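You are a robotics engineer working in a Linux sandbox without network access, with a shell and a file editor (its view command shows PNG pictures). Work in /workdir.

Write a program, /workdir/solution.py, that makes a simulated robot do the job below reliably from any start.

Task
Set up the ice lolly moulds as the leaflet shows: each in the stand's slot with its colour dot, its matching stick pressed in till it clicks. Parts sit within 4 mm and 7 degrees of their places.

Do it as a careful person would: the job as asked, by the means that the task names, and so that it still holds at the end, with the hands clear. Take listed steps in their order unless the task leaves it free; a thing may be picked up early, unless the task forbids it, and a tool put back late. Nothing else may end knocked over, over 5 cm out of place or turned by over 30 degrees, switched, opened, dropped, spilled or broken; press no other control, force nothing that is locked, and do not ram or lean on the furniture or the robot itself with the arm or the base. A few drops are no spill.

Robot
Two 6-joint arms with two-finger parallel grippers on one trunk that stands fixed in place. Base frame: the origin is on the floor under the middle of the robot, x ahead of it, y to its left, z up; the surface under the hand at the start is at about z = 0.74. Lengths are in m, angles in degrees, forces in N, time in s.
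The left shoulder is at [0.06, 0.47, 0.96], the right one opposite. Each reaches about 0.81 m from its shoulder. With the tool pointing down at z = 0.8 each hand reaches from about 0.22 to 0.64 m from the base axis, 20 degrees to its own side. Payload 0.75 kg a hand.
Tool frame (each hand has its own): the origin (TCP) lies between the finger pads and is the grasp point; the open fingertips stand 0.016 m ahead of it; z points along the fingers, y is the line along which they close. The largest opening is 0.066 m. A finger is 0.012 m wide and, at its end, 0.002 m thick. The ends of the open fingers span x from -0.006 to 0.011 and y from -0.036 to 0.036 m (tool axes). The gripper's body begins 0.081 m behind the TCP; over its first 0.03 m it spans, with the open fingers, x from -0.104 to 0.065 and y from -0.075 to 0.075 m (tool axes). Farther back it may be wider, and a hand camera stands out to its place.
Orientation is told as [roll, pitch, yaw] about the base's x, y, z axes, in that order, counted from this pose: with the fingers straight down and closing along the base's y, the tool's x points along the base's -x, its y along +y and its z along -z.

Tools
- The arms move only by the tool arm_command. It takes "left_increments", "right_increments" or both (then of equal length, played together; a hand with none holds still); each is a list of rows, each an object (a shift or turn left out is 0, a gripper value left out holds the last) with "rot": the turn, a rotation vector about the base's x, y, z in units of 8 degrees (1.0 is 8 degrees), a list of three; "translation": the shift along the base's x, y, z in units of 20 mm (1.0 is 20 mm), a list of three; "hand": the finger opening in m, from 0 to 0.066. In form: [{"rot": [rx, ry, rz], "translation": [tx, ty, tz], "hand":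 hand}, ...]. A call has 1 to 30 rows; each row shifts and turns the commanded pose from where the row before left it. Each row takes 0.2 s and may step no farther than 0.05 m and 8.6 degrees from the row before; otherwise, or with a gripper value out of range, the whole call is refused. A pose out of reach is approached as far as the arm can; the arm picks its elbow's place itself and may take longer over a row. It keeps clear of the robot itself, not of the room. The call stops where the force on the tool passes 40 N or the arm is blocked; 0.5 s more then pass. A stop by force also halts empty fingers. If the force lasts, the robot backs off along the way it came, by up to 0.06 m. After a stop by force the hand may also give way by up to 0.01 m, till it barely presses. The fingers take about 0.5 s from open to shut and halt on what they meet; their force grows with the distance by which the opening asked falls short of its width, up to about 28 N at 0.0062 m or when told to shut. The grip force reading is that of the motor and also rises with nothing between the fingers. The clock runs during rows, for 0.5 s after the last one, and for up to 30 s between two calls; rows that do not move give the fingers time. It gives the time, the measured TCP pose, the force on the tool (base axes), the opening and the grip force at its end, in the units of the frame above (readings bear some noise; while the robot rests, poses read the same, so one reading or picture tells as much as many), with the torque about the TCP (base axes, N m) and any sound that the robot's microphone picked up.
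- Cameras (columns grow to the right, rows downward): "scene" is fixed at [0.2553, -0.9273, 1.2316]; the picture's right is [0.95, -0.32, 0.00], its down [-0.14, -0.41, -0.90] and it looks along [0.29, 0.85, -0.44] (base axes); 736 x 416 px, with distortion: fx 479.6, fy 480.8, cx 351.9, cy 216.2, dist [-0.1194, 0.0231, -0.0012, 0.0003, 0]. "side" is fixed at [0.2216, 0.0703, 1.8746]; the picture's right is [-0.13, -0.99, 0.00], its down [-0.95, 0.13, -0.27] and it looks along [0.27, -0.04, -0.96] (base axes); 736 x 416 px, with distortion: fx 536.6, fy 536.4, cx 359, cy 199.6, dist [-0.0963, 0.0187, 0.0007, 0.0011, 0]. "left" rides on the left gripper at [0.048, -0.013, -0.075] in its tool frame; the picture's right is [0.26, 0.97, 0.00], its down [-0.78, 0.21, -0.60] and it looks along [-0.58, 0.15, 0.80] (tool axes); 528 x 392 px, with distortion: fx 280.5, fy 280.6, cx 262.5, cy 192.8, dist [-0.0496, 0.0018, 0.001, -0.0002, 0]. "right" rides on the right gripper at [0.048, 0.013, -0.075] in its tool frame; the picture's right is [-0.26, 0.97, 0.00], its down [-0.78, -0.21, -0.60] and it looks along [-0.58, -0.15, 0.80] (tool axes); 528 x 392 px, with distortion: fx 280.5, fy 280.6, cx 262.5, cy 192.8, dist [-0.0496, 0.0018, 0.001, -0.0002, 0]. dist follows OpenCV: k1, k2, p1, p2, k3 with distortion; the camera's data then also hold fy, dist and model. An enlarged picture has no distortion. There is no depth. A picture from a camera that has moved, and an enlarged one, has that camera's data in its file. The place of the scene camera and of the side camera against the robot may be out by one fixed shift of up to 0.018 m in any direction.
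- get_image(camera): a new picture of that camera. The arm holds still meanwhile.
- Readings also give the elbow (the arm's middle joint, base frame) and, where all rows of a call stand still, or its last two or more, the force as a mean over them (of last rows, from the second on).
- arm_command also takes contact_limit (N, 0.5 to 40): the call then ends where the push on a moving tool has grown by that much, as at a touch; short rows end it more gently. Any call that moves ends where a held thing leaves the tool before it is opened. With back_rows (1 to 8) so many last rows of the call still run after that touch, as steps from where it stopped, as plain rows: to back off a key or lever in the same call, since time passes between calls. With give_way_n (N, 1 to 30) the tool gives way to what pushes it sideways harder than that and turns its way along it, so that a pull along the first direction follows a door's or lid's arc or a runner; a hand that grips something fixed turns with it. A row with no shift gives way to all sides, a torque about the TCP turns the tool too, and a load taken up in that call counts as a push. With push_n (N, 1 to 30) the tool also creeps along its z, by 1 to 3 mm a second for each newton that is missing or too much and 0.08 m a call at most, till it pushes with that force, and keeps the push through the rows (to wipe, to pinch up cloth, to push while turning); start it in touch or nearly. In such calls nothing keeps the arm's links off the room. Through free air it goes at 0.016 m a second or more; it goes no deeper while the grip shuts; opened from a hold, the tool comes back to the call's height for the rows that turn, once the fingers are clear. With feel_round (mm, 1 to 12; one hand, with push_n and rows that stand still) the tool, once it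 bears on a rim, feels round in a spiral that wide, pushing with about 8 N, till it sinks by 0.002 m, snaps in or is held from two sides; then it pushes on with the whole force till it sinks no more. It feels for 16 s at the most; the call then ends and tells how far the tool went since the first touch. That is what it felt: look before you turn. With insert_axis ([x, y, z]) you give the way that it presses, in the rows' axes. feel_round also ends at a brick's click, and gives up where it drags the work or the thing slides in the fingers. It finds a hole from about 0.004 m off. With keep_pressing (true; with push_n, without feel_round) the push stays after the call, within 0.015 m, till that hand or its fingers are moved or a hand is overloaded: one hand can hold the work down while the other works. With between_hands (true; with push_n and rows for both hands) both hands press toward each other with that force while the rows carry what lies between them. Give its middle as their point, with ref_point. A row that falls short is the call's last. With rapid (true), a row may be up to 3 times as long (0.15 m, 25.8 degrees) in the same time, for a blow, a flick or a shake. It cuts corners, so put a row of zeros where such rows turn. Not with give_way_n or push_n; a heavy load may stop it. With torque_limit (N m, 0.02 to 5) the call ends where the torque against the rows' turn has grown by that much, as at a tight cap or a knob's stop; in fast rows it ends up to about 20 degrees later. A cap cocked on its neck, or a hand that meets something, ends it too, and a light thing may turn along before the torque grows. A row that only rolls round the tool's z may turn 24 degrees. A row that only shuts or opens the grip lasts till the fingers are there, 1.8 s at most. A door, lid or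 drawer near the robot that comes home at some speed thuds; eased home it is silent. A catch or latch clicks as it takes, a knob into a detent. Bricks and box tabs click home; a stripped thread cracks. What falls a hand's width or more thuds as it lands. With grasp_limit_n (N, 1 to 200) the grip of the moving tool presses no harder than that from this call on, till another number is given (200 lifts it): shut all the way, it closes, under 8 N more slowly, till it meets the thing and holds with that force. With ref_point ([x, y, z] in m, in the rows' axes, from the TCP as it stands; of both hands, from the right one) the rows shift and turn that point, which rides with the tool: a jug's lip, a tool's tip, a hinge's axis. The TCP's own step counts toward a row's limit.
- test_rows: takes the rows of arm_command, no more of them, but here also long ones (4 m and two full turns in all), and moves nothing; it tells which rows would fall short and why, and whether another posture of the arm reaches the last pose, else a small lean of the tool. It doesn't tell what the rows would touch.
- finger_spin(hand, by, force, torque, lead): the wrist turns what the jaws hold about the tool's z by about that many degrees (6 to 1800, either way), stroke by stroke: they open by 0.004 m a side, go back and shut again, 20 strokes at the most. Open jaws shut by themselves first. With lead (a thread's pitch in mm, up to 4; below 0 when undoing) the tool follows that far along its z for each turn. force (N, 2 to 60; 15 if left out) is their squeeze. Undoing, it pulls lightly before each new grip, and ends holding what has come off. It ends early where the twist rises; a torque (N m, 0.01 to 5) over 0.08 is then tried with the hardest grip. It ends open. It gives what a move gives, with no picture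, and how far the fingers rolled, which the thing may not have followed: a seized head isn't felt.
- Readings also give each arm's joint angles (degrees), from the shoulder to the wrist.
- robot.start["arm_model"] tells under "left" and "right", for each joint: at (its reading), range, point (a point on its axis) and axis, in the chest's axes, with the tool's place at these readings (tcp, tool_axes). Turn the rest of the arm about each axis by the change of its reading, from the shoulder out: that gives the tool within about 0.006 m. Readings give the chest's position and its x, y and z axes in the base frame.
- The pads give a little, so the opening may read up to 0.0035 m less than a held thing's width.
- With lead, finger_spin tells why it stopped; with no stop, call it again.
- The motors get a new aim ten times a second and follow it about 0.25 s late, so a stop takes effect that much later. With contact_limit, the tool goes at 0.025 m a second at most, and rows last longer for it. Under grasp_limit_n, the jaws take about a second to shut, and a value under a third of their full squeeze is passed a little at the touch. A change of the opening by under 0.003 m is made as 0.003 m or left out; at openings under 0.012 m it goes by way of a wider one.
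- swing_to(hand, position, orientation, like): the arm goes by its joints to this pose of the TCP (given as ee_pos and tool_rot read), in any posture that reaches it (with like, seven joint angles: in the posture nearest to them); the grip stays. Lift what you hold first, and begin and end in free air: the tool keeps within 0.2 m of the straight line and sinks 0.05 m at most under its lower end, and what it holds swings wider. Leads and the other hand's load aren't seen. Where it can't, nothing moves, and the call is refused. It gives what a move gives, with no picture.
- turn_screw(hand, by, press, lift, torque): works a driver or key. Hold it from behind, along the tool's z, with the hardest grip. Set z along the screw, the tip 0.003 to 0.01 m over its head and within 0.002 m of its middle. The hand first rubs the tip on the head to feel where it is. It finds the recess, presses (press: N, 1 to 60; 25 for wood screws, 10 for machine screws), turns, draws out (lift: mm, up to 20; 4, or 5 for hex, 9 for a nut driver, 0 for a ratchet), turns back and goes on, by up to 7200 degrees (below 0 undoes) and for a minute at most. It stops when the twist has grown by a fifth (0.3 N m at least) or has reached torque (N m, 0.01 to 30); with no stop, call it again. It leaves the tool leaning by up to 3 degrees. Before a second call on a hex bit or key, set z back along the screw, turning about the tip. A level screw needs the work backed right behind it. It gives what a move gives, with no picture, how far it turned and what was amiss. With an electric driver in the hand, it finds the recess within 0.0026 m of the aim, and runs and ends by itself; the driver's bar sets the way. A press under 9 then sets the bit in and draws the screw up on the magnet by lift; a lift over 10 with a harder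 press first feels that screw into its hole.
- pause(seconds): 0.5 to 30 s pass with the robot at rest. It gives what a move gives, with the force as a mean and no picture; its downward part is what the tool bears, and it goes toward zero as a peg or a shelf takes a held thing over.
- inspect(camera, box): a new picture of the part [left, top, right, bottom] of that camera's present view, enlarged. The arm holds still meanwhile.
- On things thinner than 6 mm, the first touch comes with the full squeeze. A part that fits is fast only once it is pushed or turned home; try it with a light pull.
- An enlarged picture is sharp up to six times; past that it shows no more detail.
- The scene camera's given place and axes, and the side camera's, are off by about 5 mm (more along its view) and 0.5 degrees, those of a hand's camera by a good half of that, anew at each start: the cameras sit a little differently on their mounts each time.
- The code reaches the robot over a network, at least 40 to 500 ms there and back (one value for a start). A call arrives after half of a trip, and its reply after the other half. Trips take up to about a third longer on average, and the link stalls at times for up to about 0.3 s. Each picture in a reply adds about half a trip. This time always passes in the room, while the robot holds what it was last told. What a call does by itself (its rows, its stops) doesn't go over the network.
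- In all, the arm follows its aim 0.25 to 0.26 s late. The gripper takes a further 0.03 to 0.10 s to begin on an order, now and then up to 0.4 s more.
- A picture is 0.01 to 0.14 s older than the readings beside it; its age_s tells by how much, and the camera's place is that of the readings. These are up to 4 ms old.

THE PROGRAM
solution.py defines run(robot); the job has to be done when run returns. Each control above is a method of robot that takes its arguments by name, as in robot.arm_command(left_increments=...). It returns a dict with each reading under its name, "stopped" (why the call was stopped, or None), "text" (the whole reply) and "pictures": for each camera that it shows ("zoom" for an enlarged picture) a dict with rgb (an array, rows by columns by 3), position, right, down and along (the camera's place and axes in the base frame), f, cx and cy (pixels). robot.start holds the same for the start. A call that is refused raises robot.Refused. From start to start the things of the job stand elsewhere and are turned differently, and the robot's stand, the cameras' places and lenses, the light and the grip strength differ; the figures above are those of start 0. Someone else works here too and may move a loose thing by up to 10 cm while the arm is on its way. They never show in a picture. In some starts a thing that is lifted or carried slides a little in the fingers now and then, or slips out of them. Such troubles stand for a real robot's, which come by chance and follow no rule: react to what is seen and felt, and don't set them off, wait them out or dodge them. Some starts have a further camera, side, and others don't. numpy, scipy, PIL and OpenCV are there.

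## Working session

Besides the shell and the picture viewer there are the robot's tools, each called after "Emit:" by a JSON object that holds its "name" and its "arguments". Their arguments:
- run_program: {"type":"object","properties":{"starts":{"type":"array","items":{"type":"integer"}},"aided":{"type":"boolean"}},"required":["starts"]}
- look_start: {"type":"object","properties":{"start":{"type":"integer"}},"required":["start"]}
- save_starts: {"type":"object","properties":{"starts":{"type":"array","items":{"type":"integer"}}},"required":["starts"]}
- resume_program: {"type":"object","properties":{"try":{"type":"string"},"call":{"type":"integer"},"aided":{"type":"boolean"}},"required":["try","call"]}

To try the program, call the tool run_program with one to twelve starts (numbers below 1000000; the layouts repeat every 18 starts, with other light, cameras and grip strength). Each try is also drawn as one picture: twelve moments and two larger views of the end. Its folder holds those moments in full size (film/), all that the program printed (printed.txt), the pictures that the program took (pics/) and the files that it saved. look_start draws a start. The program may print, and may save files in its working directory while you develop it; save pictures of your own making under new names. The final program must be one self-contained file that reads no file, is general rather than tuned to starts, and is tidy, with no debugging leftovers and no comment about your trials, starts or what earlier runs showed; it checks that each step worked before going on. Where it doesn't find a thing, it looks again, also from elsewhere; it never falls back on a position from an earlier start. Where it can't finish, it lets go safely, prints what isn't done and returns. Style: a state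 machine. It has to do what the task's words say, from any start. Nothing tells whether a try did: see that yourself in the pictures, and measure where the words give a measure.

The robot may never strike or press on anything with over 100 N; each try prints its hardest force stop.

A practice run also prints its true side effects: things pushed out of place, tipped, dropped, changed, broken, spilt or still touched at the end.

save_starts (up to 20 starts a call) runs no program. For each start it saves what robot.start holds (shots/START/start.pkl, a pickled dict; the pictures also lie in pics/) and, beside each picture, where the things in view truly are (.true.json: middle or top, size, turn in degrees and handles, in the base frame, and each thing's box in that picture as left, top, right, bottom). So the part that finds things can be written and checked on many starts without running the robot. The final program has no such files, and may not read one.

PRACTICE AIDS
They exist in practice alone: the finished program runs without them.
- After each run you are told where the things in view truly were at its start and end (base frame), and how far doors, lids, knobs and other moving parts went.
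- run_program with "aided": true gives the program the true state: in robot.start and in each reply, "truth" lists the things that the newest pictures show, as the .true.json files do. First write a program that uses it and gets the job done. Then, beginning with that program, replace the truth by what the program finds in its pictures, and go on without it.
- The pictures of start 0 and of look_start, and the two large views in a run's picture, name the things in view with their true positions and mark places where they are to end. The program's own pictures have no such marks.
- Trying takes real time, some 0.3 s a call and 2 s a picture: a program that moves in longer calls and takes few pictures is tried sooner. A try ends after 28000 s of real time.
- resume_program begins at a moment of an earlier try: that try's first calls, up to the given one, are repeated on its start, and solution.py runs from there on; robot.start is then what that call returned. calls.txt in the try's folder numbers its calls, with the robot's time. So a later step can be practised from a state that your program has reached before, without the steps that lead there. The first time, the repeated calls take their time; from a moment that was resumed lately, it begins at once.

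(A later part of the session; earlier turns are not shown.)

```bash
cd /workdir; cat parts/90_job.py
```

```text
# ---------------------------------------------------------------- the job

SQUEEZE = {"top": 14, "middle": 14, "flange": 20, "blade": 20, "handle": 200}
PRESS_FORCES = (4, 8, 12, 16, 21, 27, 34)
PATIENCE = 7
# Heights over its place at which a part is about to enter, and at which it has.
GATE = {"mould": 0.043, "stick": 0.012}
INSIDE = {"mould": 0.030, "stick": 0.0015}
# Sideways steps with which a part is tried again where it lands on the edge.
HOPS = np.vstack([np.zeros(3), circle(0.002, 4), circle(0.0035, 8)[1::2]])


class Job:
    """The state machine: each state is a method that does one step, checks it and gives the next state."""

    def __init__(self, robot):
        self.robot, self.world = robot, World()
        self.arms = {hand: Arm(robot, hand) for hand in HANDS}
        self.navigator = Navigator(self.world, self.arms)
        self.scout = Scout(self.world, self.arms, self.navigator)
        self.planner = self.part = self.arm = self.outlook = self.reach = self.target = None
        self.errands, self.setbacks, self.checks = [], 0, 0

    def run(self):
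        state = self.survey
        while state:
            try:
                state = state()
            except (Setback, self.robot.Refused, ValueError, np.linalg.LinAlgError) as trouble:
                state = self.after(trouble, state)

    def after(self, trouble, state):
        """The state that follows a failed one."""
        print(f"{self.part or 'job'}, {state.__name__}: {trouble}")
        if self.part:
            self.part.setbacks += 1
        if not self.part or state == self.recover:
            self.setbacks += 1
        if state == self.finish:
            return self.report
        return self.recover if self.setbacks < PATIENCE else self.finish

    def due(self):
        """The parts that are left of the first unfinished step, those that gave little trouble first."""
        for step in self.world.steps():
            left = [part for part in step if not part.seated and part.setbacks < PATIENCE
                    and (part.kind == "mould" or self.world.partner(part).seated)]
            if left:
                return sorted(left, key=lambda part: part.setbacks // 3)
        return []

    def may_seat(self, part):
        return part in self.due() and part not in self.errands

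    def plan(self, part):
        self.part, self.outlook = part, self.planner.outlook(part, self.may_seat(part))
        self.reach = self.planner.pick(part, self.outlook, self.world.boxes(part))
        return self.reach and self.reach.cost < HOPELESS

    def crooked(self, part):
        rim = pose(p=(0, 0, {"mould": 0.0375, "stick": 0.005}[part.kind]))
        distance, angle = mismatch(part.T @ rim, self.world.goal(part) @ rim)
        return distance > 3.5 or angle > 5.5

    def tool_for(self, T):
        """The tool pose, near the present one, that brings the held part to pose T."""
        return like(T, self.arm.T @ self.arm.in_hand) @ inverse(self.arm.in_hand)

    def check_grip(self, shot):
        before = self.arm.in_hand
        if not self.scout.seen_in_hand(shot, self.arm) or mismatch(before, self.arm.in_hand)[1] > 12:
            raise Setback("it has shifted in the fingers")

    def marks(self, part):
        """Points that a picture should show to tell where the part's place in the stand is."""
        world, slot = self.world, self.world.order.index(part.colour)
        dots = apply(world.stand, DOTS[max(slot - 1, 0):slot + 2])
        if part.seated:
            return np.vstack([corners("seated " + part.kind, world.goal(part)), dots])
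        return np.vstack([apply(world.goal(part), ring(15, 23, 0, 8)), dots, dots, dots])

    # ---- states

    def survey(self):
        self.scout.survey()
        self.planner = Planner(self.world, self.arms)
        self.errands = self.planner.hemmed_in()
        return self.choose

    def choose(self):
        """Find missing parts, then fetch those that would get hemmed in, then follow the leaflet."""
        for self.part in self.world.parts.values():
            if self.part.T is None and self.part.setbacks < PATIENCE:
                return self.search
        self.errands = [part for part in self.errands if part.T is not None and part.setbacks < 3]
        due = self.due()
        if not due:
            self.part = None
            return self.check
        if any(self.plan(part) for part in self.errands + due):
            return self.approach
        self.part = part = due[0]
        self.errands = [other for other in self.world.loose() if other is not part and not other.stops
                        and min(apart(other.T, T)[0] for T in (part.T, self.world.goal(part))) < 120]
        if not self.errands:
            part.lose(part.T)
        raise Setback("there is no way to take it")

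    def search(self):
        if not self.scout.locate(self.part):
            self.part.setbacks += 2
            raise Setback("it is not to be seen")
        return self.choose

    def approach(self):
        """Take a good look at the part, then bring the open fingers in front of it."""
        part, self.arm = self.part, self.reach.arm
        self.navigator.make_room_for(self.arm)
        shot = self.scout.view_of(self.arm, part, corners(part.kind, part.T), self.reach.off())
        if not self.scout.recognised(shot, part):
            part.lose(part.T)
            raise Setback("it does not lie as expected")
        part.studied = False
        self.reach = self.planner.pick(part, self.outlook, self.world.boxes(part), [self.arm.hand])
        if not self.reach:
            raise Setback("this hand cannot take it")
        self.navigator.travel(self.arm, self.reach.off(), self.reach.opening)
        return self.grasp

    def grasp(self):
        arm, part, reach, planned = self.arm, self.part, self.reach, self.part.T
        if not self.scout.still_there(arm.look(), part):
            part.lose(part.T)
            raise Setback("it has been moved")
        reach.T = part.T @ inverse(planned) @ reach.T
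        part.tried.append(reach.T)
        arm.glide(reach.off(0.035))
        arm.ease_to(reach.T, reach.away)
        arm.settle(reach.T)
        self.shut_on(arm, part.T, reach.grasp)
        arm.glide(*self.planner.way_out(arm))
        return self.carry

    def shut_on(self, arm, T, grasp):
        """Shut the fingers on the part at pose T and check that they meet something of its width."""
        arm.grip(0, SQUEEZE[grasp.feature])
        thickness = next(feature[4] for feature in FEATURES[self.part.kind] if feature[0] == grasp.feature) * MM
        if not max(thickness - 0.006, 0.0005) < arm.opening < grasp.width + 0.008:
            raise Setback("the fingers have not got it")
        arm.hold(self.part, T)

    def carry(self):
        """See how the part lies in the fingers and choose where it goes next."""
        arm, part, planner = self.arm, self.part, self.planner
        if not self.scout.seen_in_hand(arm.look(), arm):
            if arm.opening < 0.0005:
                raise Setback("it has left the fingers")
            if not self.scout.seen_in_hand(self.scout.view(arm, home_of(arm)), arm):
                return self.put_back
        if self.navigator.gaps(arm, arm.q[None])[0] < 0.002:
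            arm.glide(*planner.way_out(arm))
        grasp, outlook = grasp_of(arm), self.outlook
        costs = planner.lay_costs(arm, part, outlook.stops, grasp)[..., 0] + np.minimum(outlook.lying, HOPELESS)[:, None]
        stop, turn = best_of(costs)
        options = [(costs[stop, turn], self.set_down, outlook.stops[stop] @ HALF_TURN[turn] @ grasp.T[0])]
        if self.may_seat(part):
            costs = planner.seat_costs(arm, part, grasp)[:, 0]
            options.append((costs.min(), self.aim, self.world.goal(part) @ HALF_TURN[costs.argmin()] @ grasp.T[0]))
            if grasp.feature[0] == "blade":
                cost, *meeting = planner.meeting(arm)
                options.append((cost, self.hand_over, meeting))
        cost, state, self.target = min(options, key=lambda option: option[0])
        return state if np.isfinite(cost) else self.put_back

    def set_down(self):
        arm, part, stop = self.arm, self.part, self.target @ self.arm.in_hand
        self.navigator.make_room_for(arm)
        self.navigator.travel(arm, shifted(self.target, 0.03 * UP))
        self.check_grip(arm.look())
        part.stops += 1
        part.setbacks += part.stops > 2
        self.errands = [other for other in self.errands if other is not part]
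        return self.leave(self.tool_for(stop))

    def put_back(self):
        """With nowhere to take the part in this grasp, lower it as it is onto a free place and start afresh."""
        arm, part = self.arm, self.part
        part.setbacks += 1
        turns = (about(2, np.arange(0, 360, 30)) @ (arm.T @ arm.in_hand)[:3, :3])[:, None]
        poses = resting(part.kind, turns, np.unique(self.outlook.stops[:, :3, 3] * [1, 1, 0], axis=0)).reshape(-1, 4, 4)
        poses = np.vstack([shifted(poses, height * UP) for height in (0, 0.015, 0.03)])
        costs = self.planner.lay_costs(arm, part, poses, grasp_of(arm))[:, 0, 0] + 200 * poses[:, 2, 3]
        self.navigator.make_room_for(arm)
        self.navigator.travel(arm, shifted(poses[costs.argmin()], 0.03 * UP) @ inverse(arm.in_hand))
        self.leave(self.tool_for(poses[costs.argmin()]))
        part.lose(part.T)
        return self.choose

    def leave(self, T):
        """Lower the tool to T, let go and back off."""
        arm = self.arm
        arm.glide(shifted(T, 0.001 * UP), step=6)
        self.part.T, arm.held = arm.T @ arm.in_hand, None
        arm.grip(arm.opening + PLAY)
        arm.glide(backed(arm.T))
        return self.choose

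    def hand_over(self):
        """Hold the stick out by its blade; the other hand takes it by its handle."""
        giver, taker, (meeting, take) = self.arm, self.arms[OTHER[self.arm.hand]], self.target
        grasp = self.planner.takes[np.argmin([mismatch(inverse(take) @ T, np.eye(4))[1] for T in self.planner.takes.T])]

        def taking(short):
            T = backed(giver.T @ giver.in_hand @ take, np.array([[short], [0]]))
            balls = arm_balls(taker, taker.joints(T), grasp.opening())
            if not (clearance(balls, self.world.boxes(self.part)).min() > 0.005 and gap_between(
                    balls, placed(giver.T, hand_balls(giver.hand, giver.opening))).min() > 0):
                raise Setback("it lies badly for the other hand")
            return T[0]

        self.navigator.park(taker)
        self.navigator.travel(giver, meeting)
        self.scout.seen_in_hand(giver.look(), giver)
        self.navigator.travel(taker, taking(0.08), grasp.opening())
        for short, spread in ((0.035, 5), (0.016, 3)):
            if not self.scout.seen_in_hand(taker.look(), giver, ([spread] * 3, [spread] * 3)):
                raise Setback("the taking hand does not see it")
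            taker.glide(taking(short))
        taker.ease_to(taking(0), -taker.T[:3, 2])
        self.shut_on(taker, giver.T @ giver.in_hand, grasp)
        self.arm, giver.held = taker, None
        giver.grip(giver.opening + PLAY)
        giver.glide(backed(giver.T, 0.06))
        taker.take(giver.reply)
        return self.carry

    def aim(self):
        """Hold the part over the stand where both it and its place can be seen, then right over its place."""
        arm, part, world = self.arm, self.part, self.world
        mould, height = world.parts["mould", part.colour], ENTRY[part.kind]
        self.navigator.make_room_for(arm)
        shot = self.scout.view_of(arm, mould, self.marks(mould), shifted(self.target, (height + 0.01) * UP))
        stand_seen = self.scout.stand_seen(shot)
        self.check_grip(shot)
        if part is mould and not stand_seen:
            self.scout.find_stand()
        elif part is not mould and not self.scout.seen_in_slot(shot, mould):
            self.scout.confirm(mould)
        self.target = world.goal(part)
        if part is not mould:
            rim = apply(mould.T, RIM).mean(0)
            self.target = pose(about(2, heading(mould.T[:, 0])), rim - FLANGE.mean(0))
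        self.navigator.make_room_for(arm)
        self.navigator.travel(arm, shifted(self.tool_for(self.target), height * UP))
        return self.insert

    def insert(self):
        """Lower the part into its place. Where it lands on the edge, lift it and try a little to the side."""
        arm, kind = self.arm, self.part.kind
        self.check_grip(arm.look())
        arm.heard_click, aimed = False, self.target
        arm.glide(shifted(self.tool_for(aimed), ENTRY[kind] * UP))
        for hop in HOPS:
            self.target = shifted(aimed, hop)
            T = self.tool_for(self.target)
            arm.ease_to(shifted(T, GATE[kind] * UP))
            arm.glide(shifted(T, INSIDE[kind] * UP), step=4)
            if arm.heard_click or arm.T[2, 3] < T[2, 3] + INSIDE[kind] + 0.004:
                return self.press if kind == "stick" else self.lower
            arm.glide(shifted(T, (GATE[kind] + 0.016) * UP))
            self.check_grip(arm.look())
        raise Setback("it does not go in")

    def lower(self):
        T = self.tool_for(self.target)
        self.arm.glide(shifted(T, 0.001 * UP), step=6)
        if self.arm.T[2, 3] > T[2, 3] + 0.007:
            raise Setback("it does not go down")
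        return self.release

    def press(self):
        """Press the stick down harder and harder until it clicks."""
        arm, T = self.arm, self.tool_for(self.target)
        for force in PRESS_FORCES:
            if not arm.heard_click:
                try:
                    arm.press(T, force)
                except Stopped:
                    break
        if not arm.heard_click:
            raise Setback("it does not click")
        return self.release

    def release(self):
        arm = self.arm
        arm.relax()
        self.part.T, arm.held = arm.T @ arm.in_hand, None
        arm.grip(arm.opening + SEAT_PLAY + 0.001)
        arm.glide(backed(arm.T))
        return self.verify

    def verify(self):
        """See that the part is in its place and upright."""
        arm, part = self.arm, self.part
        part.seated = True
        shot = self.scout.view_of(arm, part, self.marks(part), shifted(arm.T, 0.02 * UP))
        if not (self.scout.stand_seen(shot) and self.scout.seen_in_slot(shot, part)):
            self.scout.confirm(part)
        if self.crooked(part) and part.setbacks < PATIENCE:
            part.setbacks += 1
            return self.straighten
        return self.choose

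    def straighten(self):
        """Take hold of a part that is crooked in the stand and set it upright."""
        part, world, planner = self.part, self.world, self.planner
        grasps = planner.square[part.kind]
        costs = np.array([planner.seat_costs(arm, part, grasps) + planner.lay_costs(
            arm, part, like(part.T, world.goal(part))[None], grasps, SEAT_PLAY)[0] for arm in self.arms.values()])
        hand, turn, k = best_of(costs)
        if not np.isfinite(costs.min()):
            raise Setback("no hand gets at it")
        self.arm = arm = self.arms[HANDS[hand]]

        def taking():
            return like(part.T, world.goal(part)) @ HALF_TURN[turn] @ grasps.T[k]

        self.navigator.make_room_for(arm)
        shot = self.scout.view_of(arm, part, self.marks(part), backed(taking()))
        self.scout.stand_seen(shot)
        if not self.scout.seen_in_slot(shot, part):
            return self.verify
        self.navigator.travel(arm, backed(taking()), planner.widest(arm, part, taking(), grasps[k]))
        arm.ease_to(taking(), -taking()[:3, 2])
        self.shut_on(arm, part.T, grasps[k])
        self.target = world.goal(part)
        arm.glide(shifted(arm.T, 0.003 * UP), shifted(self.tool_for(self.target), 0.005 * UP), step=3)
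        arm.settle(shifted(self.tool_for(self.target), 0.005 * UP))
        return self.lower

    def recover(self):
        """See what the hands hold after a setback, get them into free air and go on."""
        reply = self.robot.pause(seconds=1.0)
        for arm in self.arms.values():
            arm.take(reply)
            if arm.held and (arm.opening < 0.0005 or (
                    reply[arm.hand + "_finger_force"] < 2 and not self.scout.seen_in_hand(arm.look(), arm))):
                arm.held.lose(arm.T)
                arm.held = None
        for arm in sorted(self.arms.values(), key=lambda arm: arm.held is not None):
            if self.navigator.gaps(arm, arm.q[None])[0] < 0.01:
                arm.relax()
                if arm.held:
                    arm.glide(*self.planner.way_out(arm))
                else:
                    arm.grip(arm.opening + PLAY)
                    arm.glide(backed(arm.T))
        for self.arm in self.arms.values():
            if self.arm.held:
                return self.carry
        return self.choose if self.planner else self.survey

    def check(self):
        """Look over the finished stand with each hand and straighten what has been pushed crooked."""
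        self.checks += 1
        for self.arm, colours in zip(self.arms.values(), (self.world.order[:3], self.world.order[3:])):
            shots = self.scout.stand_views(self.arm, self.world.stand[:3, 3])
            for colour in colours:
                mould, stick = (self.world.parts[kind, colour] for kind in SOLIDS)
                part, verdicts = stick if stick.seated else mould, []
                for shot in shots if part.seated else ():
                    if self.scout.stand_seen(shot) and self.scout.seen_in_slot(shot, part):
                        verdicts.append(self.crooked(part))
                if part.seated and 2 * sum(verdicts) >= len(verdicts) and self.checks < PATIENCE:
                    self.part = part
                    return self.straighten
        return self.finish

    def finish(self):
        """Leave whatever is still held on the table and take both hands clear."""
        for self.arm in self.arms.values():
            if self.arm.held:
                self.part = self.arm.held
                self.put_back()
        for arm in self.arms.values():
            self.navigator.park(arm)
        return self.report

    def report(self):
        left = [str(part) for part in self.world.parts.values() if not part.seated or self.crooked(part)]
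        print("Not done: " + ", ".join(left) if left else "All six moulds and sticks are in place.")


def run(robot):
    Job(robot).run()
```

```bash
cd /workdir; cat parts/00_head.py parts/10_geometry.py parts/20_arm_model.py parts/30_shapes.py parts/50_arm.py
```

```text
"""Set up the ice lolly moulds: every mould into the slot with its dot, then every stick pressed home."""
import copy
import itertools
from dataclasses import dataclass, field

import cv2
import numpy as np
from scipy.optimize import least_squares
from scipy.spatial import ConvexHull
from scipy.spatial.transform import Rotation

MM = 1e-3
DEG = np.pi / 180
TABLE = 0.74
HANDS = ("left", "right")
OTHER = {"left": "right", "right": "left"}
SIDE = {"left": 1, "right": -1}
UP = np.array([0.0, 0.0, 1.0])


# ---------------------------------------------------------------- geometry

def about(axis, degrees):
    """Rotation (or a stack of them) about the base axis 0, 1 or 2."""
    angle = np.asarray(degrees, float) * DEG
    R = np.zeros(angle.shape + (3, 3))
    i, j = (axis + 1) % 3, (axis + 2) % 3
    R[..., axis, axis] = 1
    R[..., i, i] = R[..., j, j] = np.cos(angle)
    R[..., j, i] = np.sin(angle)
    R[..., i, j] = -np.sin(angle)
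    return R


def pose(R=np.eye(3), p=(0, 0, 0)):
    R, p = np.asarray(R, float), np.asarray(p, float)
    T = np.zeros(np.broadcast_shapes(R.shape[:-2], p.shape[:-1]) + (4, 4))
    T[..., :3, :3], T[..., :3, 3], T[..., 3, 3] = R, p, 1
    return T


def inverse(T):
    R = np.swapaxes(T[..., :3, :3], -1, -2)
    return pose(R, -(R @ T[..., :3, 3:])[..., 0])


def apply(T, points):
    return np.asarray(points) @ np.swapaxes(T[..., :3, :3], -1, -2) + T[..., None, :3, 3]


def shifted(T, by):
    return pose(T[..., :3, :3], T[..., :3, 3] + by)


def nudged(T, step):
    """T shifted by step[:3] (mm) and turned about its own origin by step[3:] (degrees), in base axes."""
    turn = cv2.Rodrigues(np.asarray(step[3:], float) * DEG)[0]
    return pose(turn @ T[:3, :3], T[:3, 3] + np.asarray(step[:3]) * MM)


def difference(A, B):
    """The step that nudges B onto A."""
    turn = Rotation.from_matrix(A[:3, :3] @ B[:3, :3].T).as_rotvec()
    return np.r_[(A[:3, 3] - B[:3, 3]) / MM, turn / DEG]


def apart(A, B):
    """Distance (mm) and angle (degrees) between two poses."""
    step = difference(A, B)
    return np.linalg.norm(step[:3]), np.linalg.norm(step[3:])


def between(A, B, share):
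    return nudged(A, difference(B, A) * share)


def unit(v):
    return v / np.maximum(np.linalg.norm(v, axis=-1, keepdims=True), 1e-12)


def heading(v):
    return np.arctan2(v[..., 1], v[..., 0]) / DEG


def levelled(T, height):
    return pose(about(2, heading(T[:, 0])), (T[0, 3], T[1, 3], height))


def wrapped(degrees):
    return (degrees + 180) % 360 - 180


def belief(shift, turn, axes=np.eye(3), lever=np.zeros(3)):
    """Information matrix of a pose known to within shift (mm) and turn (degrees) along the given axes.
    The shift is that of the point at lever from the pose's origin."""
    information, carry = np.zeros((6, 6)), np.eye(6)
    information[:3, :3] = axes / np.square(shift) @ axes.T
    information[3:, 3:] = axes / np.square(turn) @ axes.T
    carry[:3, 3:] = np.cross(np.eye(3), lever).T * DEG / MM
    return carry.T @ information @ carry


# ---------------------------------------------------------------- the arms' build

UPPER_ARM, UPPER_ARM_BEND = np.hypot(0.30, 0.06), np.arctan2(0.06, 0.30) / DEG
FOREARM, TOOL_LENGTH = 0.30, 0.1997
JOINT_GIVE = np.array([0.13, 0.22, 0.13, 0.75, 0.65, 0.0])  # degrees per N m
POINTING_DOWN = np.diag([-1.0, 1, -1])
WRIST_TO_TOOL = about(1, 90)
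WIDE_OPEN = 0.066


def shoulder(hand):
    return np.array([0.06, 0.47 * SIDE[hand], 0.96])


def aim(azimuth, lean, roll=0):
    """Tool leaning from straight down toward the azimuth; at roll 0 the camera is on its under side."""
    return about(2, azimuth) @ about(1, -np.asarray(lean)) @ POINTING_DOWN @ about(2, roll)


def links(hand, q):
    """Elbow, wrist, tool pose and the six joint axes for joint angles q (degrees, may be a stack)."""
    q, sign = np.moveaxis(np.asarray(q, float), -1, 0), -SIDE[hand]
    swivel = about(2, sign * q[0])
    elbow = shoulder(hand) + (swivel @ about(1, q[1] + UPPER_ARM_BEND))[..., 2] * UPPER_ARM
    forearm = swivel @ about(1, q[1] + q[2] - 90)
    wrist = elbow + forearm[..., 0] * FOREARM
    rolled = forearm @ about(0, sign * q[3])
    R = rolled @ about(1, q[4]) @ about(0, sign * q[5]) @ WRIST_TO_TOOL
    axes = (sign * swivel[..., 2], swivel[..., 1], swivel[..., 1], sign * forearm[..., 0], rolled[..., 1],
            sign * R[..., 2])
    return elbow, wrist, pose(R, wrist + TOOL_LENGTH * R[..., 2]), axes


def tool_pose(hand, q):
    return links(hand, q)[2]


def joints_for(hand, T, bend=1):
    """Joint angles for tool poses with the wrist bent the given way; NaN where out of reach."""
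    sign = -SIDE[hand]
    wrist = T[..., :3, 3] - TOOL_LENGTH * T[..., :3, 2] - shoulder(hand)
    reach = np.linalg.norm(wrist, axis=-1)
    swivel, rise = heading(wrist), np.arcsin(wrist[..., 2] / reach) / DEG
    with np.errstate(invalid="ignore"):
        at_shoulder = np.arccos((UPPER_ARM ** 2 + reach ** 2 - FOREARM ** 2) / (2 * UPPER_ARM * reach)) / DEG
        at_wrist = np.arccos((FOREARM ** 2 + reach ** 2 - UPPER_ARM ** 2) / (2 * FOREARM * reach)) / DEG
    forearm = about(2, swivel) @ about(1, at_wrist - rise)
    M = np.swapaxes(forearm, -1, -2) @ T[..., :3, :3] @ WRIST_TO_TOOL.T
    return np.stack([sign * swivel, 90 - rise - at_shoulder - UPPER_ARM_BEND,
                     at_shoulder + at_wrist + UPPER_ARM_BEND,
                     sign * np.arctan2(bend * M[..., 1, 0], -bend * M[..., 2, 0]) / DEG,
                     bend * np.arccos(np.clip(M[..., 0, 0], -1, 1)) / DEG,
                     sign * np.arctan2(bend * M[..., 0, 1], bend * M[..., 0, 2]) / DEG], -1)


def joints_near(hand, T, q):
    options = [joints_for(hand, T, bend) for bend in (1, -1)]
    return min(options, key=lambda option: np.abs(option - q).max())


def joint_load(hand, q, weights):
    """Torque (N m) on each joint from downward forces: (newtons, last joint that bears it, where it acts)."""
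    elbow, wrist, _, axes = links(hand, q)
    origins = (shoulder(hand), shoulder(hand), elbow, wrist, wrist, wrist)
    return np.stack([sum((np.cross(centre - origins[j], -force * UP) * axes[j]).sum(-1)
                         for force, last, centre in weights if last >= j) for j in range(6)], -1)


def gravity_load(hand, q):
    elbow, wrist, tool, _ = links(hand, q)
    return joint_load(hand, q, ((7.85, 1, 0.3 * shoulder(hand) + 0.7 * elbow), (5.9, 2, 0.45 * elbow + 0.55 * wrist),
                                (8.8, 5, wrist + tool[..., :3, :3] @ [-0.008, 0, 0.09])))


def friction_band(hand, q):
    """Middle and half width (degrees) of the band by which each joint may trail its command."""
    load = gravity_load(hand, q)
    return (np.array([0, -0.2, -0.3, 0, 0, 0]) - load * [0, 0.162, 0, 0.5, 0.4, 0],
            np.array([0.17, 0.5, 0.5, 0.18, 0.24, 0.22]) + np.abs(load) * [0, 0.096, 0, 0.3, 0, 0])


def read_pose(reply, hand):
    turn = Rotation.from_euler("xyz", reply[hand + "_tool_rot"], degrees=True).as_matrix()
    return pose(turn @ POINTING_DOWN, reply[hand + "_ee_pos"])


def read_joints(reply, hand):
    return np.delete(np.array(reply[hand + "_joint angles"], float), 2)


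# ---------------------------------------------------------------- the things' shapes (convex pieces, z up)

HUES = {"green": 115, "red": 0, "blue": 217, "yellow": 48, "purple": 275, "orange": 22}
SLOT_PLACES = (np.arange(6) - 2.5) * 0.052
STAND_SIZE = np.array([0.328, 0.084, 0.044])
STAND_TOP = TABLE + STAND_SIZE[2]
DOT_OFFSET = -0.0323
DOTS = np.c_[SLOT_PLACES, np.full(6, DOT_OFFSET), np.zeros(6)]
STICK_IN_MOULD = pose(p=(0, 0, 0.0325))


def ring(half_x, half_y, z, corners=40):
    """A rounded rectangle, sizes in mm."""
    angle = np.arange(corners) * 2 * np.pi / corners
    c, s = np.cos(angle), np.sin(angle)
    radius = (np.abs(c) ** 5 + np.abs(s) ** 5) ** -0.2
    return np.c_[half_x * radius * c, half_y * radius * s, np.full(corners, z)] * MM


def tab(half_x, root, end, radius, bevel):
    """A flat tongue with a rounded end, from root to end (half width, z); sizes in mm."""
    angle, way = np.linspace(0, np.pi / 2, 5), np.sign(end[1] - root[1])
    corners = []
    for x, inset in {(half_x, bevel), (half_x - bevel, 0)}:
        y = np.r_[root[0] - inset, end[0] - radius + (radius - inset) * np.cos(angle)]
        z = np.r_[root[1], end[1] - way * (radius - (radius - inset) * np.sin(angle))]
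        corners += [np.c_[np.full(6, sx * x), sy * y, z] for sx in (1, -1) for sy in (1, -1)]
    return np.vstack(corners) * MM


def faces(solid):
    return np.unique(ConvexHull(solid).equations.round(6), axis=0)


RIM, FOOT, FLANGE = ring(15.5, 23.5, 37.5), ring(11.5, 19.5, -37.5), ring(17.8, 25.8, 5)
MOUTH, INNER_FLOOR = ring(12.7, 20.7, 37.5), ring(10.3, 18.3, -34.5)
SOLIDS = {
    "mould": [np.vstack([RIM, FOOT])],
    "stick": [np.vstack([FLANGE, ring(17.8, 25.8, 8), ring(16.7, 24.7, 9)]),
              np.vstack([ring(12, 20.2, 5), ring(10.7, 19, -1), ring(10, 18, -2)]),
              tab(5, (8.7, 9), (11.5, 46.5), 8.8, 1.2), tab(1.5, (5.2, -2), (5.2, -46.7), 5, 0)],
}
SHAPES = {**SOLIDS, "seated mould": [np.vstack([RIM, ring(13.5, 21.5, 0)])], "seated stick": SOLIDS["stick"][::2]}
FACES = {shape: [faces(solid) for solid in solids] for shape, solids in SHAPES.items()}
CREASES = {"mould": [RIM, FOOT], "stick": [FLANGE], "seated mould": [RIM], "seated stick": [FLANGE]}

FINGER_SECTIONS = ((15.3, -1.2, 8.6, -0.3, 1.5), (-28.7, -16.6, 17.3, 3.8, 21.2), (-50, -25, 29, 5.8, 25.5))


def fingers(opening, sections=FINGER_SECTIONS):
    """Both fingers in the tool frame, from cross sections (z, x from, x to, inner y, outer y) in mm."""
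    corners = np.array([(x, y, z) for z, *box in sections for x in box[:2] for y in box[2:]]) * MM
    return [(corners + [0, opening / 2, 0]) * [1, side, 1] for side in (1, -1)]


PINCH = np.array([3.7, 0, 9]) * MM
HALF_TURN = pose(about(2, [0, 180]))
RESTS = {"mould": {"upright": np.eye(3), "flat": about(1, 87), "edgewise": about(1, 87) @ about(2, 90),
                   "upside down": about(1, 180)},
         "stick": {"flat": about(1, 109), "propped": about(1, 97), "edgewise": about(1, 114) @ about(2, 90),
                   "blade down": about(1, 72), "leaning": about(1, 52), "upright": np.eye(3)}}


# ---------------------------------------------------------------- calibrated arms

class Setback(Exception):
    """A step did not work; the state machine tries it anew."""


class Stopped(Setback):
    """A move ended early: on a touch, or because the held part left the fingers."""


class Arm:
    """One arm. Poses given and returned are true ones; joint angles are those that the motors read."""

    ERROR_SPREAD = np.array([1.5, 1, 1, 2.5, 2, 3, 4, 4, 3, 0.4, 0.4, 0.7, 0.7, 0.7, 0.3, 0.3, 0.3])

    def __init__(self, robot, hand):
        self.robot, self.hand = robot, hand
        self.given_mount = inverse(read_pose(robot.start, hand)) @ camera_pose(robot.start["pictures"][hand])
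        self.mount, self.mount_shifts = self.given_mount, []
        self.errors = np.zeros(len(self.ERROR_SPREAD))
        self.gains = np.ones(3)
        self.command = self.held = self.in_hand = None
        self.heard_click = False
        self.eye = Shot(robot.start["pictures"][hand])
        self.take(robot.start)

    def take(self, reply):
        self.reply = reply
        self.q = joints_near(self.hand, read_pose(reply, self.hand), read_joints(reply, self.hand))
        if np.isnan(self.q).any():
            self.q = read_joints(reply, self.hand)
        self.opening = reply[self.hand + "_opening"]
        self.heard_click |= any(sound in str(reply.get("heard")) for sound in ("snap", "click"))

    def footing(self, errors):
        base = pose(p=shoulder(self.hand))
        return nudged(base, np.r_[errors[6:11], 0]) @ inverse(base)

    def pose_at(self, q, errors=None):
        errors = self.errors if errors is None else errors
        return self.footing(errors) @ tool_pose(self.hand, q + errors[:6])

    def joints(self, T):
        return joints_for(self.hand, inverse(self.footing(self.errors)) @ T) - self.errors[:6]

    def camera_at(self, q, errors=None):
        errors = self.errors if errors is None else errors
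        return self.pose_at(q, errors) @ nudged(np.eye(4), errors[11:]) @ self.mount

    @property
    def T(self):
        return self.pose_at(self.q)

    def look(self, picture=None):
        """A picture from the hand's camera; with empty, wide open fingers it also refines the camera's mount."""
        picture = picture or self.robot.get_image(camera=self.hand)["pictures"][self.hand]
        shot = Shot(picture, self.gains)
        q = joints_near(self.hand, shot.T @ inverse(self.given_mount), self.q)
        self.q = self.q if np.isnan(q).any() else q
        if len(self.mount_shifts) < 5 and self.opening > WIDE_OPEN - 0.001:
            shot.T = self.given_mount
            fit = finger_fit(shot, WIDE_OPEN)
            if fit.support > 80:
                self.mount_shifts.append(difference(fit.T, np.eye(4)))
                self.mount = inverse(nudged(np.eye(4), np.median(self.mount_shifts, 0))) @ self.given_mount
        shot.T, shot.arm, shot.q = self.camera_at(self.q), self, self.q
        shot.screens = [faces(apply(self.T, finger)) for finger in fingers(self.opening)]
        shot.alike = grown(shot.silhouette(fingers(self.opening), self.T), 2) & (shot.value < 0.5)
        shot.blind |= shot.alike & (shot.saturation < 0.4)
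        return shot

    def sees(self, q, points, opening):
        """For each posture, which of the points the camera has in view past the fingers and their load."""
        eye = self.eye
        eye.T = inverse(self.T) @ self.camera_at(self.q)
        cover = eye.silhouette(fingers(opening))
        if self.held:
            cover |= eye.silhouette(SOLIDS[self.held.kind], self.in_hand)
        points = apply(inverse(self.pose_at(q)), points)
        hidden = sample(grown(cover, 8).astype(np.float32), eye.project(points)) > 0.5
        return eye.shows(points, 12) & ~hidden

    def balance(self, shots, white=None):
        shots = [shot for shot in shots if shot.arm is self]
        self.gains = white_balance(shots, white, self.gains)
        for shot in shots:
            blind = shot.blind
            shot.develop(self.gains)
            shot.blind |= blind

    def fix_command(self):
        """Make the commanded pose a known one, without moving."""
        q = self.q + friction_band(self.hand, self.q)[0]
        T = tool_pose(self.hand, q)
        angles = Rotation.from_matrix(T[:3, :3] @ POINTING_DOWN).as_euler("xyz", degrees=True)
        self.take(self.robot.swing_to(hand=self.hand, position=T[:3, 3].tolist(), orientation=angles.tolist(),
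                                      like=np.insert(q, 2, 0).tolist()))
        self.command = T

    def rows_to(self, q):
        """Rows that take the commanded pose to these commanded joint angles."""
        target = tool_pose(self.hand, q)
        step, self.command = difference(target, self.command), target
        count = int(max(np.linalg.norm(step[:3]) / 48, np.linalg.norm(step[3:]) / 8.4)) + 1
        return [{"translation": (step[:3] / count / 20).tolist(), "rot": (step[3:] / count / 8).tolist()}] * count

    def play(self, rows, **options):
        for first in range(0, len(rows), 30):
            self.take(self.robot.arm_command(**{self.hand + "_increments": rows[first:first + 30]}, **options))
            if self.reply["stopped"] or "out of reach" in self.reply["text"]:
                self.command = None
                raise Stopped(self.reply["stopped"] or "a pose was out of reach")

    def follow(self, legs, opening=None, **options):
        """Go through stacks of joint angles, each joint commanded ahead by what its friction holds it back."""
        if self.command is None:
            self.fix_command()
        rows, last = [], self.q
        for leg in legs:
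            way = np.clip(np.diff(np.vstack([last, leg]), axis=0) * len(leg) / 0.12, -1, 1)
            middle, half = friction_band(self.hand, leg)
            rows += [row for q in leg + middle + half * way for row in self.rows_to(q)] + [{}]
            last = leg[-1]
        if opening is not None:
            rows[0] = dict(rows[0], hand=float(opening))
        self.play(rows + [{}], **options)

    def line(self, A, B, step=10):
        """Joint angles along the straight way between two poses, step mm apart."""
        distance, angle = apart(A, B)
        count = int(max(distance / step, angle / 5)) + 1
        return self.joints(np.array([between(A, B, (k + 1) / count) for k in range(count)]))

    def glide(self, *poses, step=10, **options):
        legs = [self.line(A, B, step) for A, B in zip((self.T,) + poses, poses)]
        if any(np.isnan(leg).any() for leg in legs):
            raise Stopped("out of reach")
        self.follow(legs, **options)

    def trim(self, q, share):
        """The arm was sent to q through free air: allow from now on for that share of what it has missed by."""
        miss = difference(tool_pose(self.hand, self.q), tool_pose(self.hand, q))
        self.command = nudged(self.command, share * np.clip(miss, [-3] * 3 + [-1] * 3, [3] * 3 + [1] * 3))

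    def ease_to(self, T, away=UP):
        """Come to T from that direction in stages, so that no joint has to turn back; anew if it ends off to a side."""
        for within in (1.3, 1.8, np.inf):
            for distance, step, share in ((0.016, 10, 0), (0.007, 5, 0.45), (0, 5, 0.45)):
                stage = shifted(T, distance * away)
                self.glide(stage, step=step)
                if difference(self.T, stage)[:3] @ away > 9:
                    self.glide(shifted(self.T, 0.025 * away))
                    raise Setback("something is in the way")
                self.trim(self.joints(stage), share)
            if np.linalg.norm(np.cross(difference(self.T, T)[:3], away)) < within:
                return

    def settle(self, T):
        for within in (1.5, 2.0):
            if apart(self.T, T)[0] > within:
                self.glide(T)
                self.trim(self.joints(T), 0.45)

    def grip(self, opening, force=200):
        self.play([{"hand": float(min(opening, WIDE_OPEN))}, {}], grasp_limit_n=force)

    def press(self, T, force):
        """Command the arm beyond the pose T by what its soft joints need to press down there with that force."""
        q = self.joints(T)
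        self.follow([(q + JOINT_GIVE * joint_load(self.hand, q, [(force, 5, T[:3, 3])]))[None]])

    def relax(self):
        """Take the command back to where the arm is, so that it stops pushing."""
        if self.command is None:
            self.fix_command()
        else:
            self.play(self.rows_to(self.q + friction_band(self.hand, self.q)[0]) + [{}])

    def hold(self, part, T):
        """Note that the fingers have shut on a part that was at pose T; they turn its nearest face flat."""
        in_hand, hinge = inverse(self.T) @ T, pose(p=PINCH)
        face = max((sign * in_hand[:3, axis] for axis in (0, 1) for sign in (1, -1)), key=lambda normal: normal[1])
        turn = unit(np.cross(face, [0, 1, 0])) * np.arccos(min(face[1], 1)) / DEG
        self.held, self.in_hand = part, nudged(hinge, np.r_[0, 0, 0, turn]) @ inverse(hinge) @ in_hand
        self.in_hand[1, 3] = 0


def calibrate(arms, shots, order, stand):
    """Find the arms' errors and the stand's pose together, from the shots that show the stand. Gives that pose."""
    arms, size, slack = list(arms), len(Arm.ERROR_SPREAD), np.diag([0.5] * 3 + [0.2] * 3) ** 2

    def view_in(shot, prior, wide):
        fit = stand_fit(shot, order, stand, prior, wide)
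        information = fit.information @ np.linalg.inv(np.eye(6) + slack @ fit.information)
        values, vectors = np.linalg.eigh((information + information.T) / 2)
        return shot.q, inverse(shot.T) @ fit.T, (vectors * np.sqrt(np.abs(values))).T * (fit.support >= 70)

    def stand_at(x):
        return pose(about(2, x[-1]), (*x[-3:-1] * MM, STAND_TOP))

    def misfit(x, views):
        terms, wanted = [x[:2 * size] / np.tile(Arm.ERROR_SPREAD, 2)], stand_at(x)
        for arm, errors, (q, seen, weights) in zip(arms, x[:2 * size].reshape(2, -1), views):
            found = arm.camera_at(q, errors) @ seen
            turn = Rotation.from_matrix(found[:, :3, :3] @ wanted[:3, :3].T).as_rotvec()
            error = (weights @ np.c_[(found[:, :3, 3] - wanted[:3, 3]) / MM, turn / DEG][..., None])[..., 0]
            terms.append((error / (1 + np.square(error).sum(1, keepdims=True) / 12) ** 0.25).ravel())
        return np.concatenate(terms)

    for prior, wide in ((belief([25] * 3, [3] * 3), True), (belief([4] * 3, [1] * 3), False)):
        views = [[view_in(shot, prior, wide) for shot in shots
                  if shot.arm is arm and shot.shows(apply(stand, DOTS)).sum() >= 2] for arm in arms]
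        if not all(any(weights.any() for _, _, weights in own) for own in views):
            raise Setback("one hand has not seen the stand")
        start = np.concatenate([arm.errors for arm in arms] + [stand[:2, 3] / MM, [heading(stand[:, 0])]])
        x = least_squares(misfit, start, max_nfev=25, args=([list(map(np.array, zip(*own))) for own in views],)).x
        stand = stand_at(x)
        for arm, errors in zip(arms, x[:2 * size].reshape(2, -1)):
            arm.errors = errors
        for shot in shots:
            shot.T = shot.arm.camera_at(shot.q)
    return stand
```

```bash
cd /workdir; cat parts/60_world.py parts/75_travel.py
```

```text
# ---------------------------------------------------------------- what stands where, and what touches what

def shut_hand(hand):
    """The shut gripper as balls (x, y, z, radius) in the tool frame, padded more the farther they are from the tips."""
    sections, balls = np.array(FINGER_SECTIONS)[::-1], []
    for z in (14.5, 8, 0, -9, -19, -29, -40, -50, -61):
        x_from, x_to, inner, outer = (np.interp(z, sections[:, 0], column) for column in sections.T[1:])
        radius = (outer - inner) / 2
        balls += [(x, side * (inner + radius), z, radius) for side in (1, -1)
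                  for x in np.linspace(x_from + 0.8 * radius, x_to - 0.8 * radius, 3)]
    balls += [(x, y, -85, 14) for x in (-9, 9) for y in np.linspace(-64, 64, 7)]
    camera = -13 * SIDE[hand]
    balls += [(56, camera, -79, 17), (38, camera, -92, 14), (22, 0, -100, 16), (-5, 0, -110, 32), (-42, 0, -112, 28),
              (-86, -11, -115, 22), (-86, 11, -115, 22), (-72, 0, -125, 26), (0, 0, -150, 34), (0, 0, -200, 36)]
    balls = np.array(balls) * MM
    balls[:, 3] += 0.03 * np.linalg.norm(balls[:, :3] - PINCH, axis=1)
    return balls


SHUT_HANDS = {hand: shut_hand(hand) for hand in HANDS}
IN_FINGER = SHUT_HANDS["left"][:, 2] > -0.07


def hand_balls(hand, opening):
    balls = SHUT_HANDS[hand]
    return balls + np.multiply.outer(opening, np.outer(np.sign(balls[:, 1]) * IN_FINGER, [0, 0.5, 0, 0]))


def part_balls(kind):
    if kind == "mould":
        balls = [(0, y, z, 13.5 + z / 19) for y in (-8, 8) for z in (-27, -9, 9, 27)]
    else:
        balls = [(0, y, z, 4.5) for y in (-6.5, 6.5) for z in (16, 25, 34, 42)]
        balls += [(0, y, z, 2.5) for y in (-3, 3) for z in (-12, -20, -28, -36, -44)]
        balls += [(*point[:2] / MM, 6, 2.5) for point in ring(15.5, 23.5, 0, 16)] + [(0, y, 2, 5) for y in (-13, 13)]
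    return np.array(balls) * MM


def placed(T, balls):
    centres = apply(T, balls[..., :3])
    return np.concatenate([centres, np.broadcast_to(balls[..., 3:], centres.shape[:-1] + (1,))], -1)


def box(T, centre, half):
    """A box in the frame T, sizes in mm."""
    return T @ pose(p=np.array(centre) * MM), np.array(half) * MM


BENCH_TOP = box(np.eye(4), (0, 0, 700), (200, 800, 100))
BENCH = BENCH_TOP[0], BENCH_TOP[1] + 0.045


def part_boxes(kind, T):
    if kind == "mould":
        return [box(T, (0, 0, 18), (15, 23, 19.5)), box(T, (0, 0, -19), (13, 21, 18.5))]
    return [box(T, (0, 0, 27), (4.5, 11, 20)), box(T, (0, 0, 7), (17.5, 25.5, 2)),
            box(T, (0, 0, 1.5), (12, 20, 3.5)), box(T, (0, 0, -24), (2, 5.3, 23))]


def clearance(balls, boxes, floor=TABLE, enough=0.03):
    """Least gap between each set of balls and the boxes or the floor, looked at up to enough."""
    flat = balls.reshape(-1, 4)
    gaps = np.minimum(flat[:, 2] - flat[:, 3] - floor, enough)
    low, high = (flat[:, :3] - flat[:, 3:] - enough).T.copy(), (flat[:, :3] + flat[:, 3:] + enough).T.copy()
    for T, half in boxes:
        spread = np.abs(T[:3, :3]) @ half
        near = np.flatnonzero(low[2] < T[2, 3] + spread[2])
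        for axis in (1, 0):
            near = near[(low[axis, near] < T[axis, 3] + spread[axis]) & (high[axis, near] > T[axis, 3] - spread[axis])]
        out = np.abs((flat[near, :3] - T[:3, 3]) @ T[:3, :3]) - half
        distance = np.linalg.norm(np.maximum(out, 0), axis=1) + np.minimum(out.max(1), 0)
        gaps[near] = np.minimum(gaps[near], distance - flat[near, 3])
    return gaps.reshape(balls.shape[:-1]).min(-1)


def blocked(eyes, points, boxes):
    """[eye, point]: whether one of the boxes is in between. What is right round the point does not count."""
    hit = np.zeros((len(eyes), len(points)), bool)
    for T, half in boxes:
        start, end = apply(inverse(T), eyes)[:, None], apply(inverse(T), points)
        shares = [(sign * half - start) / (end - start + 1e-12) for sign in (1, -1)]
        hit |= np.maximum(np.minimum(*shares).max(-1), 0) < np.minimum(np.maximum(*shares).min(-1), 0.96)
    return hit


def gap_between(A, B):
    """Least gap between two sets of balls (or stacks of them)."""
    distance = np.linalg.norm(A[..., :, None, :3] - B[..., None, :, :3], axis=-1)
    return (distance - A[..., :, None, 3] - B[..., None, :, 3]).min((-1, -2))


def link_balls(arm, q):
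    elbow, wrist = links(arm.hand, q + arm.errors[:6])[:2]
    share = np.linspace(0.1, 1, 6)[:, None]
    centres = wrist[..., None, :] * (1 - share) + elbow[..., None, :] * share
    return np.concatenate([centres, np.full(centres.shape[:-1] + (1,), 0.04)], -1)


def arm_balls(arm, q, opening=None):
    """Gripper, forearm and whatever the gripper holds, at joint angles q."""
    balls = hand_balls(arm.hand, arm.opening if opening is None else opening)
    if arm.held:
        balls = np.vstack([balls, placed(arm.in_hand, part_balls(arm.held.kind))])
    return np.concatenate([placed(arm.pose_at(q), balls), link_balls(arm, q)], -2)


def lowest(kind, T):
    return apply(T, np.vstack(SOLIDS[kind]))[..., 2].min(-1)


def resting(kind, R, place, floor=TABLE):
    """The pose of a part that is turned by R and rests on the floor."""
    T = pose(R, np.asarray(place) * [1, 1, 0])
    return shifted(T, (floor - lowest(kind, T))[..., None] * UP)


@dataclass(eq=False)
class Part:
    kind: str
    colour: str
    T: np.ndarray = None
    last_place: np.ndarray = None
    studied: bool = False
    seated: bool = False
    setbacks: int = 0
    stops: int = 0
    tried: list = field(default_factory=list)

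    def __str__(self):
        return f"{self.colour} {self.kind}"

    def lose(self, near):
        self.T, self.last_place, self.seated = None, near[:3, 3], False


@dataclass
class World:
    parts: dict = field(default_factory=lambda: {(kind, colour): Part(kind, colour) for kind in SOLIDS for colour in HUES})
    order: list = field(default_factory=list)
    stand: np.ndarray = None
    drainer: np.ndarray = None
    leaflet: np.ndarray = None
    heaps: list = field(default_factory=list)

    def goal(self, part):
        slot = self.stand @ pose(p=(SLOT_PLACES[self.order.index(part.colour)], 0, 0))
        return slot @ STICK_IN_MOULD if part.kind == "stick" else slot

    def partner(self, part):
        return self.parts["stick" if part.kind == "mould" else "mould", part.colour]

    def steps(self):
        """The leaflet's steps: three moulds, the other three, then their sticks in the same way."""
        return [[self.parts[kind, colour] for colour in half] for kind in SOLIDS
                for half in (self.order[:3], self.order[3:])]

    def loose(self):
        return [part for part in self.parts.values() if part.T is not None and not part.seated]

    def occupied(self, place):
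        return any(np.linalg.norm(part.T[:3, 3] - place) < 0.03 for part in self.parts.values() if part.T is not None)

    def move_stand(self, T):
        for part in self.parts.values():
            if part.seated:
                part.T = T @ inverse(self.stand) @ part.T
        self.stand = T

    def stand_box(self):
        return box(self.stand, (0, 0, -22), STAND_SIZE / 2 / MM)

    def drainer_boxes(self):
        if self.drainer is None:
            return []
        return [box(self.drainer, (0, 0, -2), (80, 100, 2)), box(self.drainer, (0, 98, -31), (80, 2, 31)),
                box(self.drainer, (0, -98, -31), (80, 2, 31)), box(self.drainer, (0, 0, -62), (108, 108, 4))]

    def escape(self, part):
        """The shift that brings a part out from under the drainer's top; None if it is not under it."""
        if self.drainer is not None:
            x, y, z = apply(inverse(self.drainer) @ part.T, np.vstack(SOLIDS[part.kind])).T
            x, outward = x * np.sign(x.mean()), self.drainer[:3, 0] * np.sign(x.mean())
            if z.max() < 0.005 and ((x < 0.085) & (np.abs(y) < 0.1)).any():
                return outward * (0.088 - x.min())

    def fixtures(self):
        boxes = [box(pose(p=shoulder(hand)), (0, 0, -100), (90, 90, 160)) for hand in HANDS]
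        boxes += [BENCH] + self.drainer_boxes() + self.heaps
        if self.stand is not None:
            boxes.append(self.stand_box())
        if self.leaflet is not None:
            boxes.append(box(self.leaflet @ pose(about(1, 27)), (40, 0, 150), (44, 215, 155)))
        return boxes

    def boxes(self, *without):
        return self.fixtures() + [piece for part in self.parts.values() if part.T is not None and part not in without
                                  for piece in part_boxes(part.kind, part.T)]


# ---------------------------------------------------------------- getting about

def home_of(arm):
    return arm.joints(pose(aim(-20 * SIDE[arm.hand], 20), (0.33, 0.40 * SIDE[arm.hand], 1.05)))


def joint_leg(arm, start, end):
    """Joint angles on the straight way between two postures, about one row apart."""
    tools = arm.pose_at(np.linspace(start, end, 9))
    steps = np.array([apart(A, B) for A, B in zip(tools, tools[1:])]).max(0) * 8
    count = int(max(steps[0] / (30 if arm.held else 40), steps[1] / 7.5, np.abs(end - start).max() / 9)) + 1
    return np.linspace(start, end, count + 1)[1:]


def sight_line(arm, R):
    """The direction in which the hand's camera sees past its fingertips when the tool is turned by R."""
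    return R @ arm.mount[:3, :3] @ unit(np.array([0, -0.4, 1]))


class Navigator:
    """Finds and follows ways through free air."""

    def __init__(self, world, arms):
        self.world, self.arms = world, arms

    def gaps(self, arm, q, opening=None):
        """Gap between the arm at joint angles q and everything else, the other arm included."""
        balls, other = arm_balls(arm, q, opening), self.arms[OTHER[arm.hand]]
        gaps = clearance(balls, self.world.boxes(arm.held, other.held), TABLE, 0.04)
        near = np.linalg.norm(arm.pose_at(q)[..., :3, 3] - other.T[:3, 3], axis=-1) < 0.55
        if near.any():
            gaps[near] = np.minimum(gaps[near], gap_between(balls[near][..., ::2, :], arm_balls(other, other.q)[::2]))
        return gaps

    def exits(self, arm, q):
        """Postures through which the arm might leave this one."""
        T = arm.pose_at(q)
        inward = unit((shoulder(arm.hand) - T[:3, 3]) * [1, 1, 0])
        poses = [shifted(T, 0.05 * UP), shifted(backed(T, 0.06), 0.02 * UP), shifted(T, 0.12 * UP + 0.02 * inward),
                 shifted(backed(T, 0.07), 0.09 * UP), shifted(T, 0.2 * UP + 0.08 * inward)]
        options = arm.joints(np.array(poses))
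        return [q] + [option for option in options if np.isfinite(strain(option)) and np.abs(option - q).max() < 70]

    def route(self, arm, goal, opening):
        """Legs that keep clear of what is known, and high over the table where they are far from both ends."""
        def room_at(q):
            return np.array([self.gaps(arm, q, opening), clearance(arm_balls(arm, q, opening), [], TABLE, 1) / 3])

        ends = np.array([arm.q, goal])
        room_at_ends, places, spare = room_at(ends), arm.pose_at(ends)[:, :3, 3], {}

        def room(start, end):
            key = (start.tobytes(), end.tobytes())
            if key not in spare:
                q = np.linspace(start, end, 2 * len(joint_leg(arm, start, end)) + 3)
                away = np.linalg.norm(arm.pose_at(q)[:, None, :3, 3] - places, axis=-1)
                wanted = np.minimum((room_at_ends[:, None] - 0.003 + 0.12 * away).min(-1), 0.025)
                spare[key] = (room_at(q) - wanted).min()
            return spare[key]

        ways = [[arm.q, out, *via, into, goal] for via in ([], [home_of(arm)])
                for out in self.exits(arm, arm.q) for into in self.exits(arm, goal)]
        ways = [[(a, b) for a, b in zip(way, way[1:]) if a is not b] for way in ways]
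        ways.sort(key=lambda way: sum(np.abs(b - a).max() + 5 for a, b in way))
        for tolerance in (0, 0.005, 0.012):
            for way in ways:
                if all(room(a, b) > -tolerance for a, b in way):
                    return [joint_leg(arm, a, b) for a, b in way]
        raise Setback(f"the {arm.hand} arm finds no free way")

    def travel(self, arm, goal, opening=None):
        """Go to a posture or a tool pose."""
        goal = arm.joints(goal) if goal.ndim == 2 else goal
        if np.isnan(goal).any():
            raise Setback(f"the {arm.hand} arm cannot reach there")
        arm.follow(self.route(arm, goal, opening), opening)
        arm.trim(goal, 0.4)

    def make_room_for(self, arm):
        self.park(self.arms[OTHER[arm.hand]])

    def park(self, arm):
        if np.abs(arm.q - home_of(arm)).max() > 6:
            self.travel(arm, home_of(arm))

    def vantage(self, arm, T, points, opening, part):
        """A free posture near the tool pose T from which the camera looks down on the most of the points."""
        across = np.arange(-0.06, 0.061, 0.02)
        offsets = np.array(list(itertools.product(across, across, (0, 0.025, 0.05))))
        turns = np.array([(0, 0), (0, 20), (0, -20), (0, 40), (0, -40), (20, 0), (-20, 0)])
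        tools = T @ pose(about(0, turns[:, 0]) @ about(1, turns[:, 1]))
        q = arm.joints(shifted(tools[:, None], offsets))
        costs = 0.05 * strain(q) + 2.5 * np.linalg.norm(offsets, axis=1) + 0.005 * np.abs(turns).sum(1)[:, None]
        q, costs = q[np.isfinite(costs)], costs[np.isfinite(costs)]
        if not len(q):
            raise Setback(f"the {arm.hand} arm cannot reach there")
        eyes = arm.camera_at(q)[:, :3, 3]
        clear = arm.sees(q, points, opening) & ~blocked(eyes, points, self.world.boxes(part, arm.held))
        merit = (clear * ramp(unit(eyes[:, None] - points)[..., 2], 0.35, 0.7)).mean(1) - costs
        return q[np.argmax(merit + 100 * np.minimum(self.gaps(arm, q, opening), 0.012))]

    def viewpoints(self, arm, target):
        """Free postures from which the hand's camera has the target above its fingertips: postures, eyes, costs."""
        toward, distances = heading(target - shoulder(arm.hand)), np.array([0.19, 0.24, 0.30])
        R = np.array([aim(toward + swing, lean, roll) for swing in range(-75, 76, 25) for lean in range(0, 71, 14)
                      for roll in range(-135, 136, 45)])
        eyes = target - distances[:, None, None] * sight_line(arm, R)
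        q = arm.joints(pose(R, eyes - R @ arm.mount[:3, 3])).reshape(-1, 6)
        costs = strain(q) + np.abs(q - arm.q).max(-1) / 150 + 0.4 * np.repeat(np.arange(len(distances)), len(R))
        able = np.isfinite(costs)
        q, eyes, costs = q[able], eyes.reshape(-1, 3)[able], costs[able]
        costs += 6 * blocked(eyes, target + np.vstack([circle(0.015, 4), circle(0.04, 8)]), self.world.fixtures()).mean(1)
        free = (self.gaps(arm, q, WIDE_OPEN) > 0.03) & (arm.pose_at(q)[:, 2, 3] > TABLE + 0.07)
        return q[free], eyes[free], costs[free]
```

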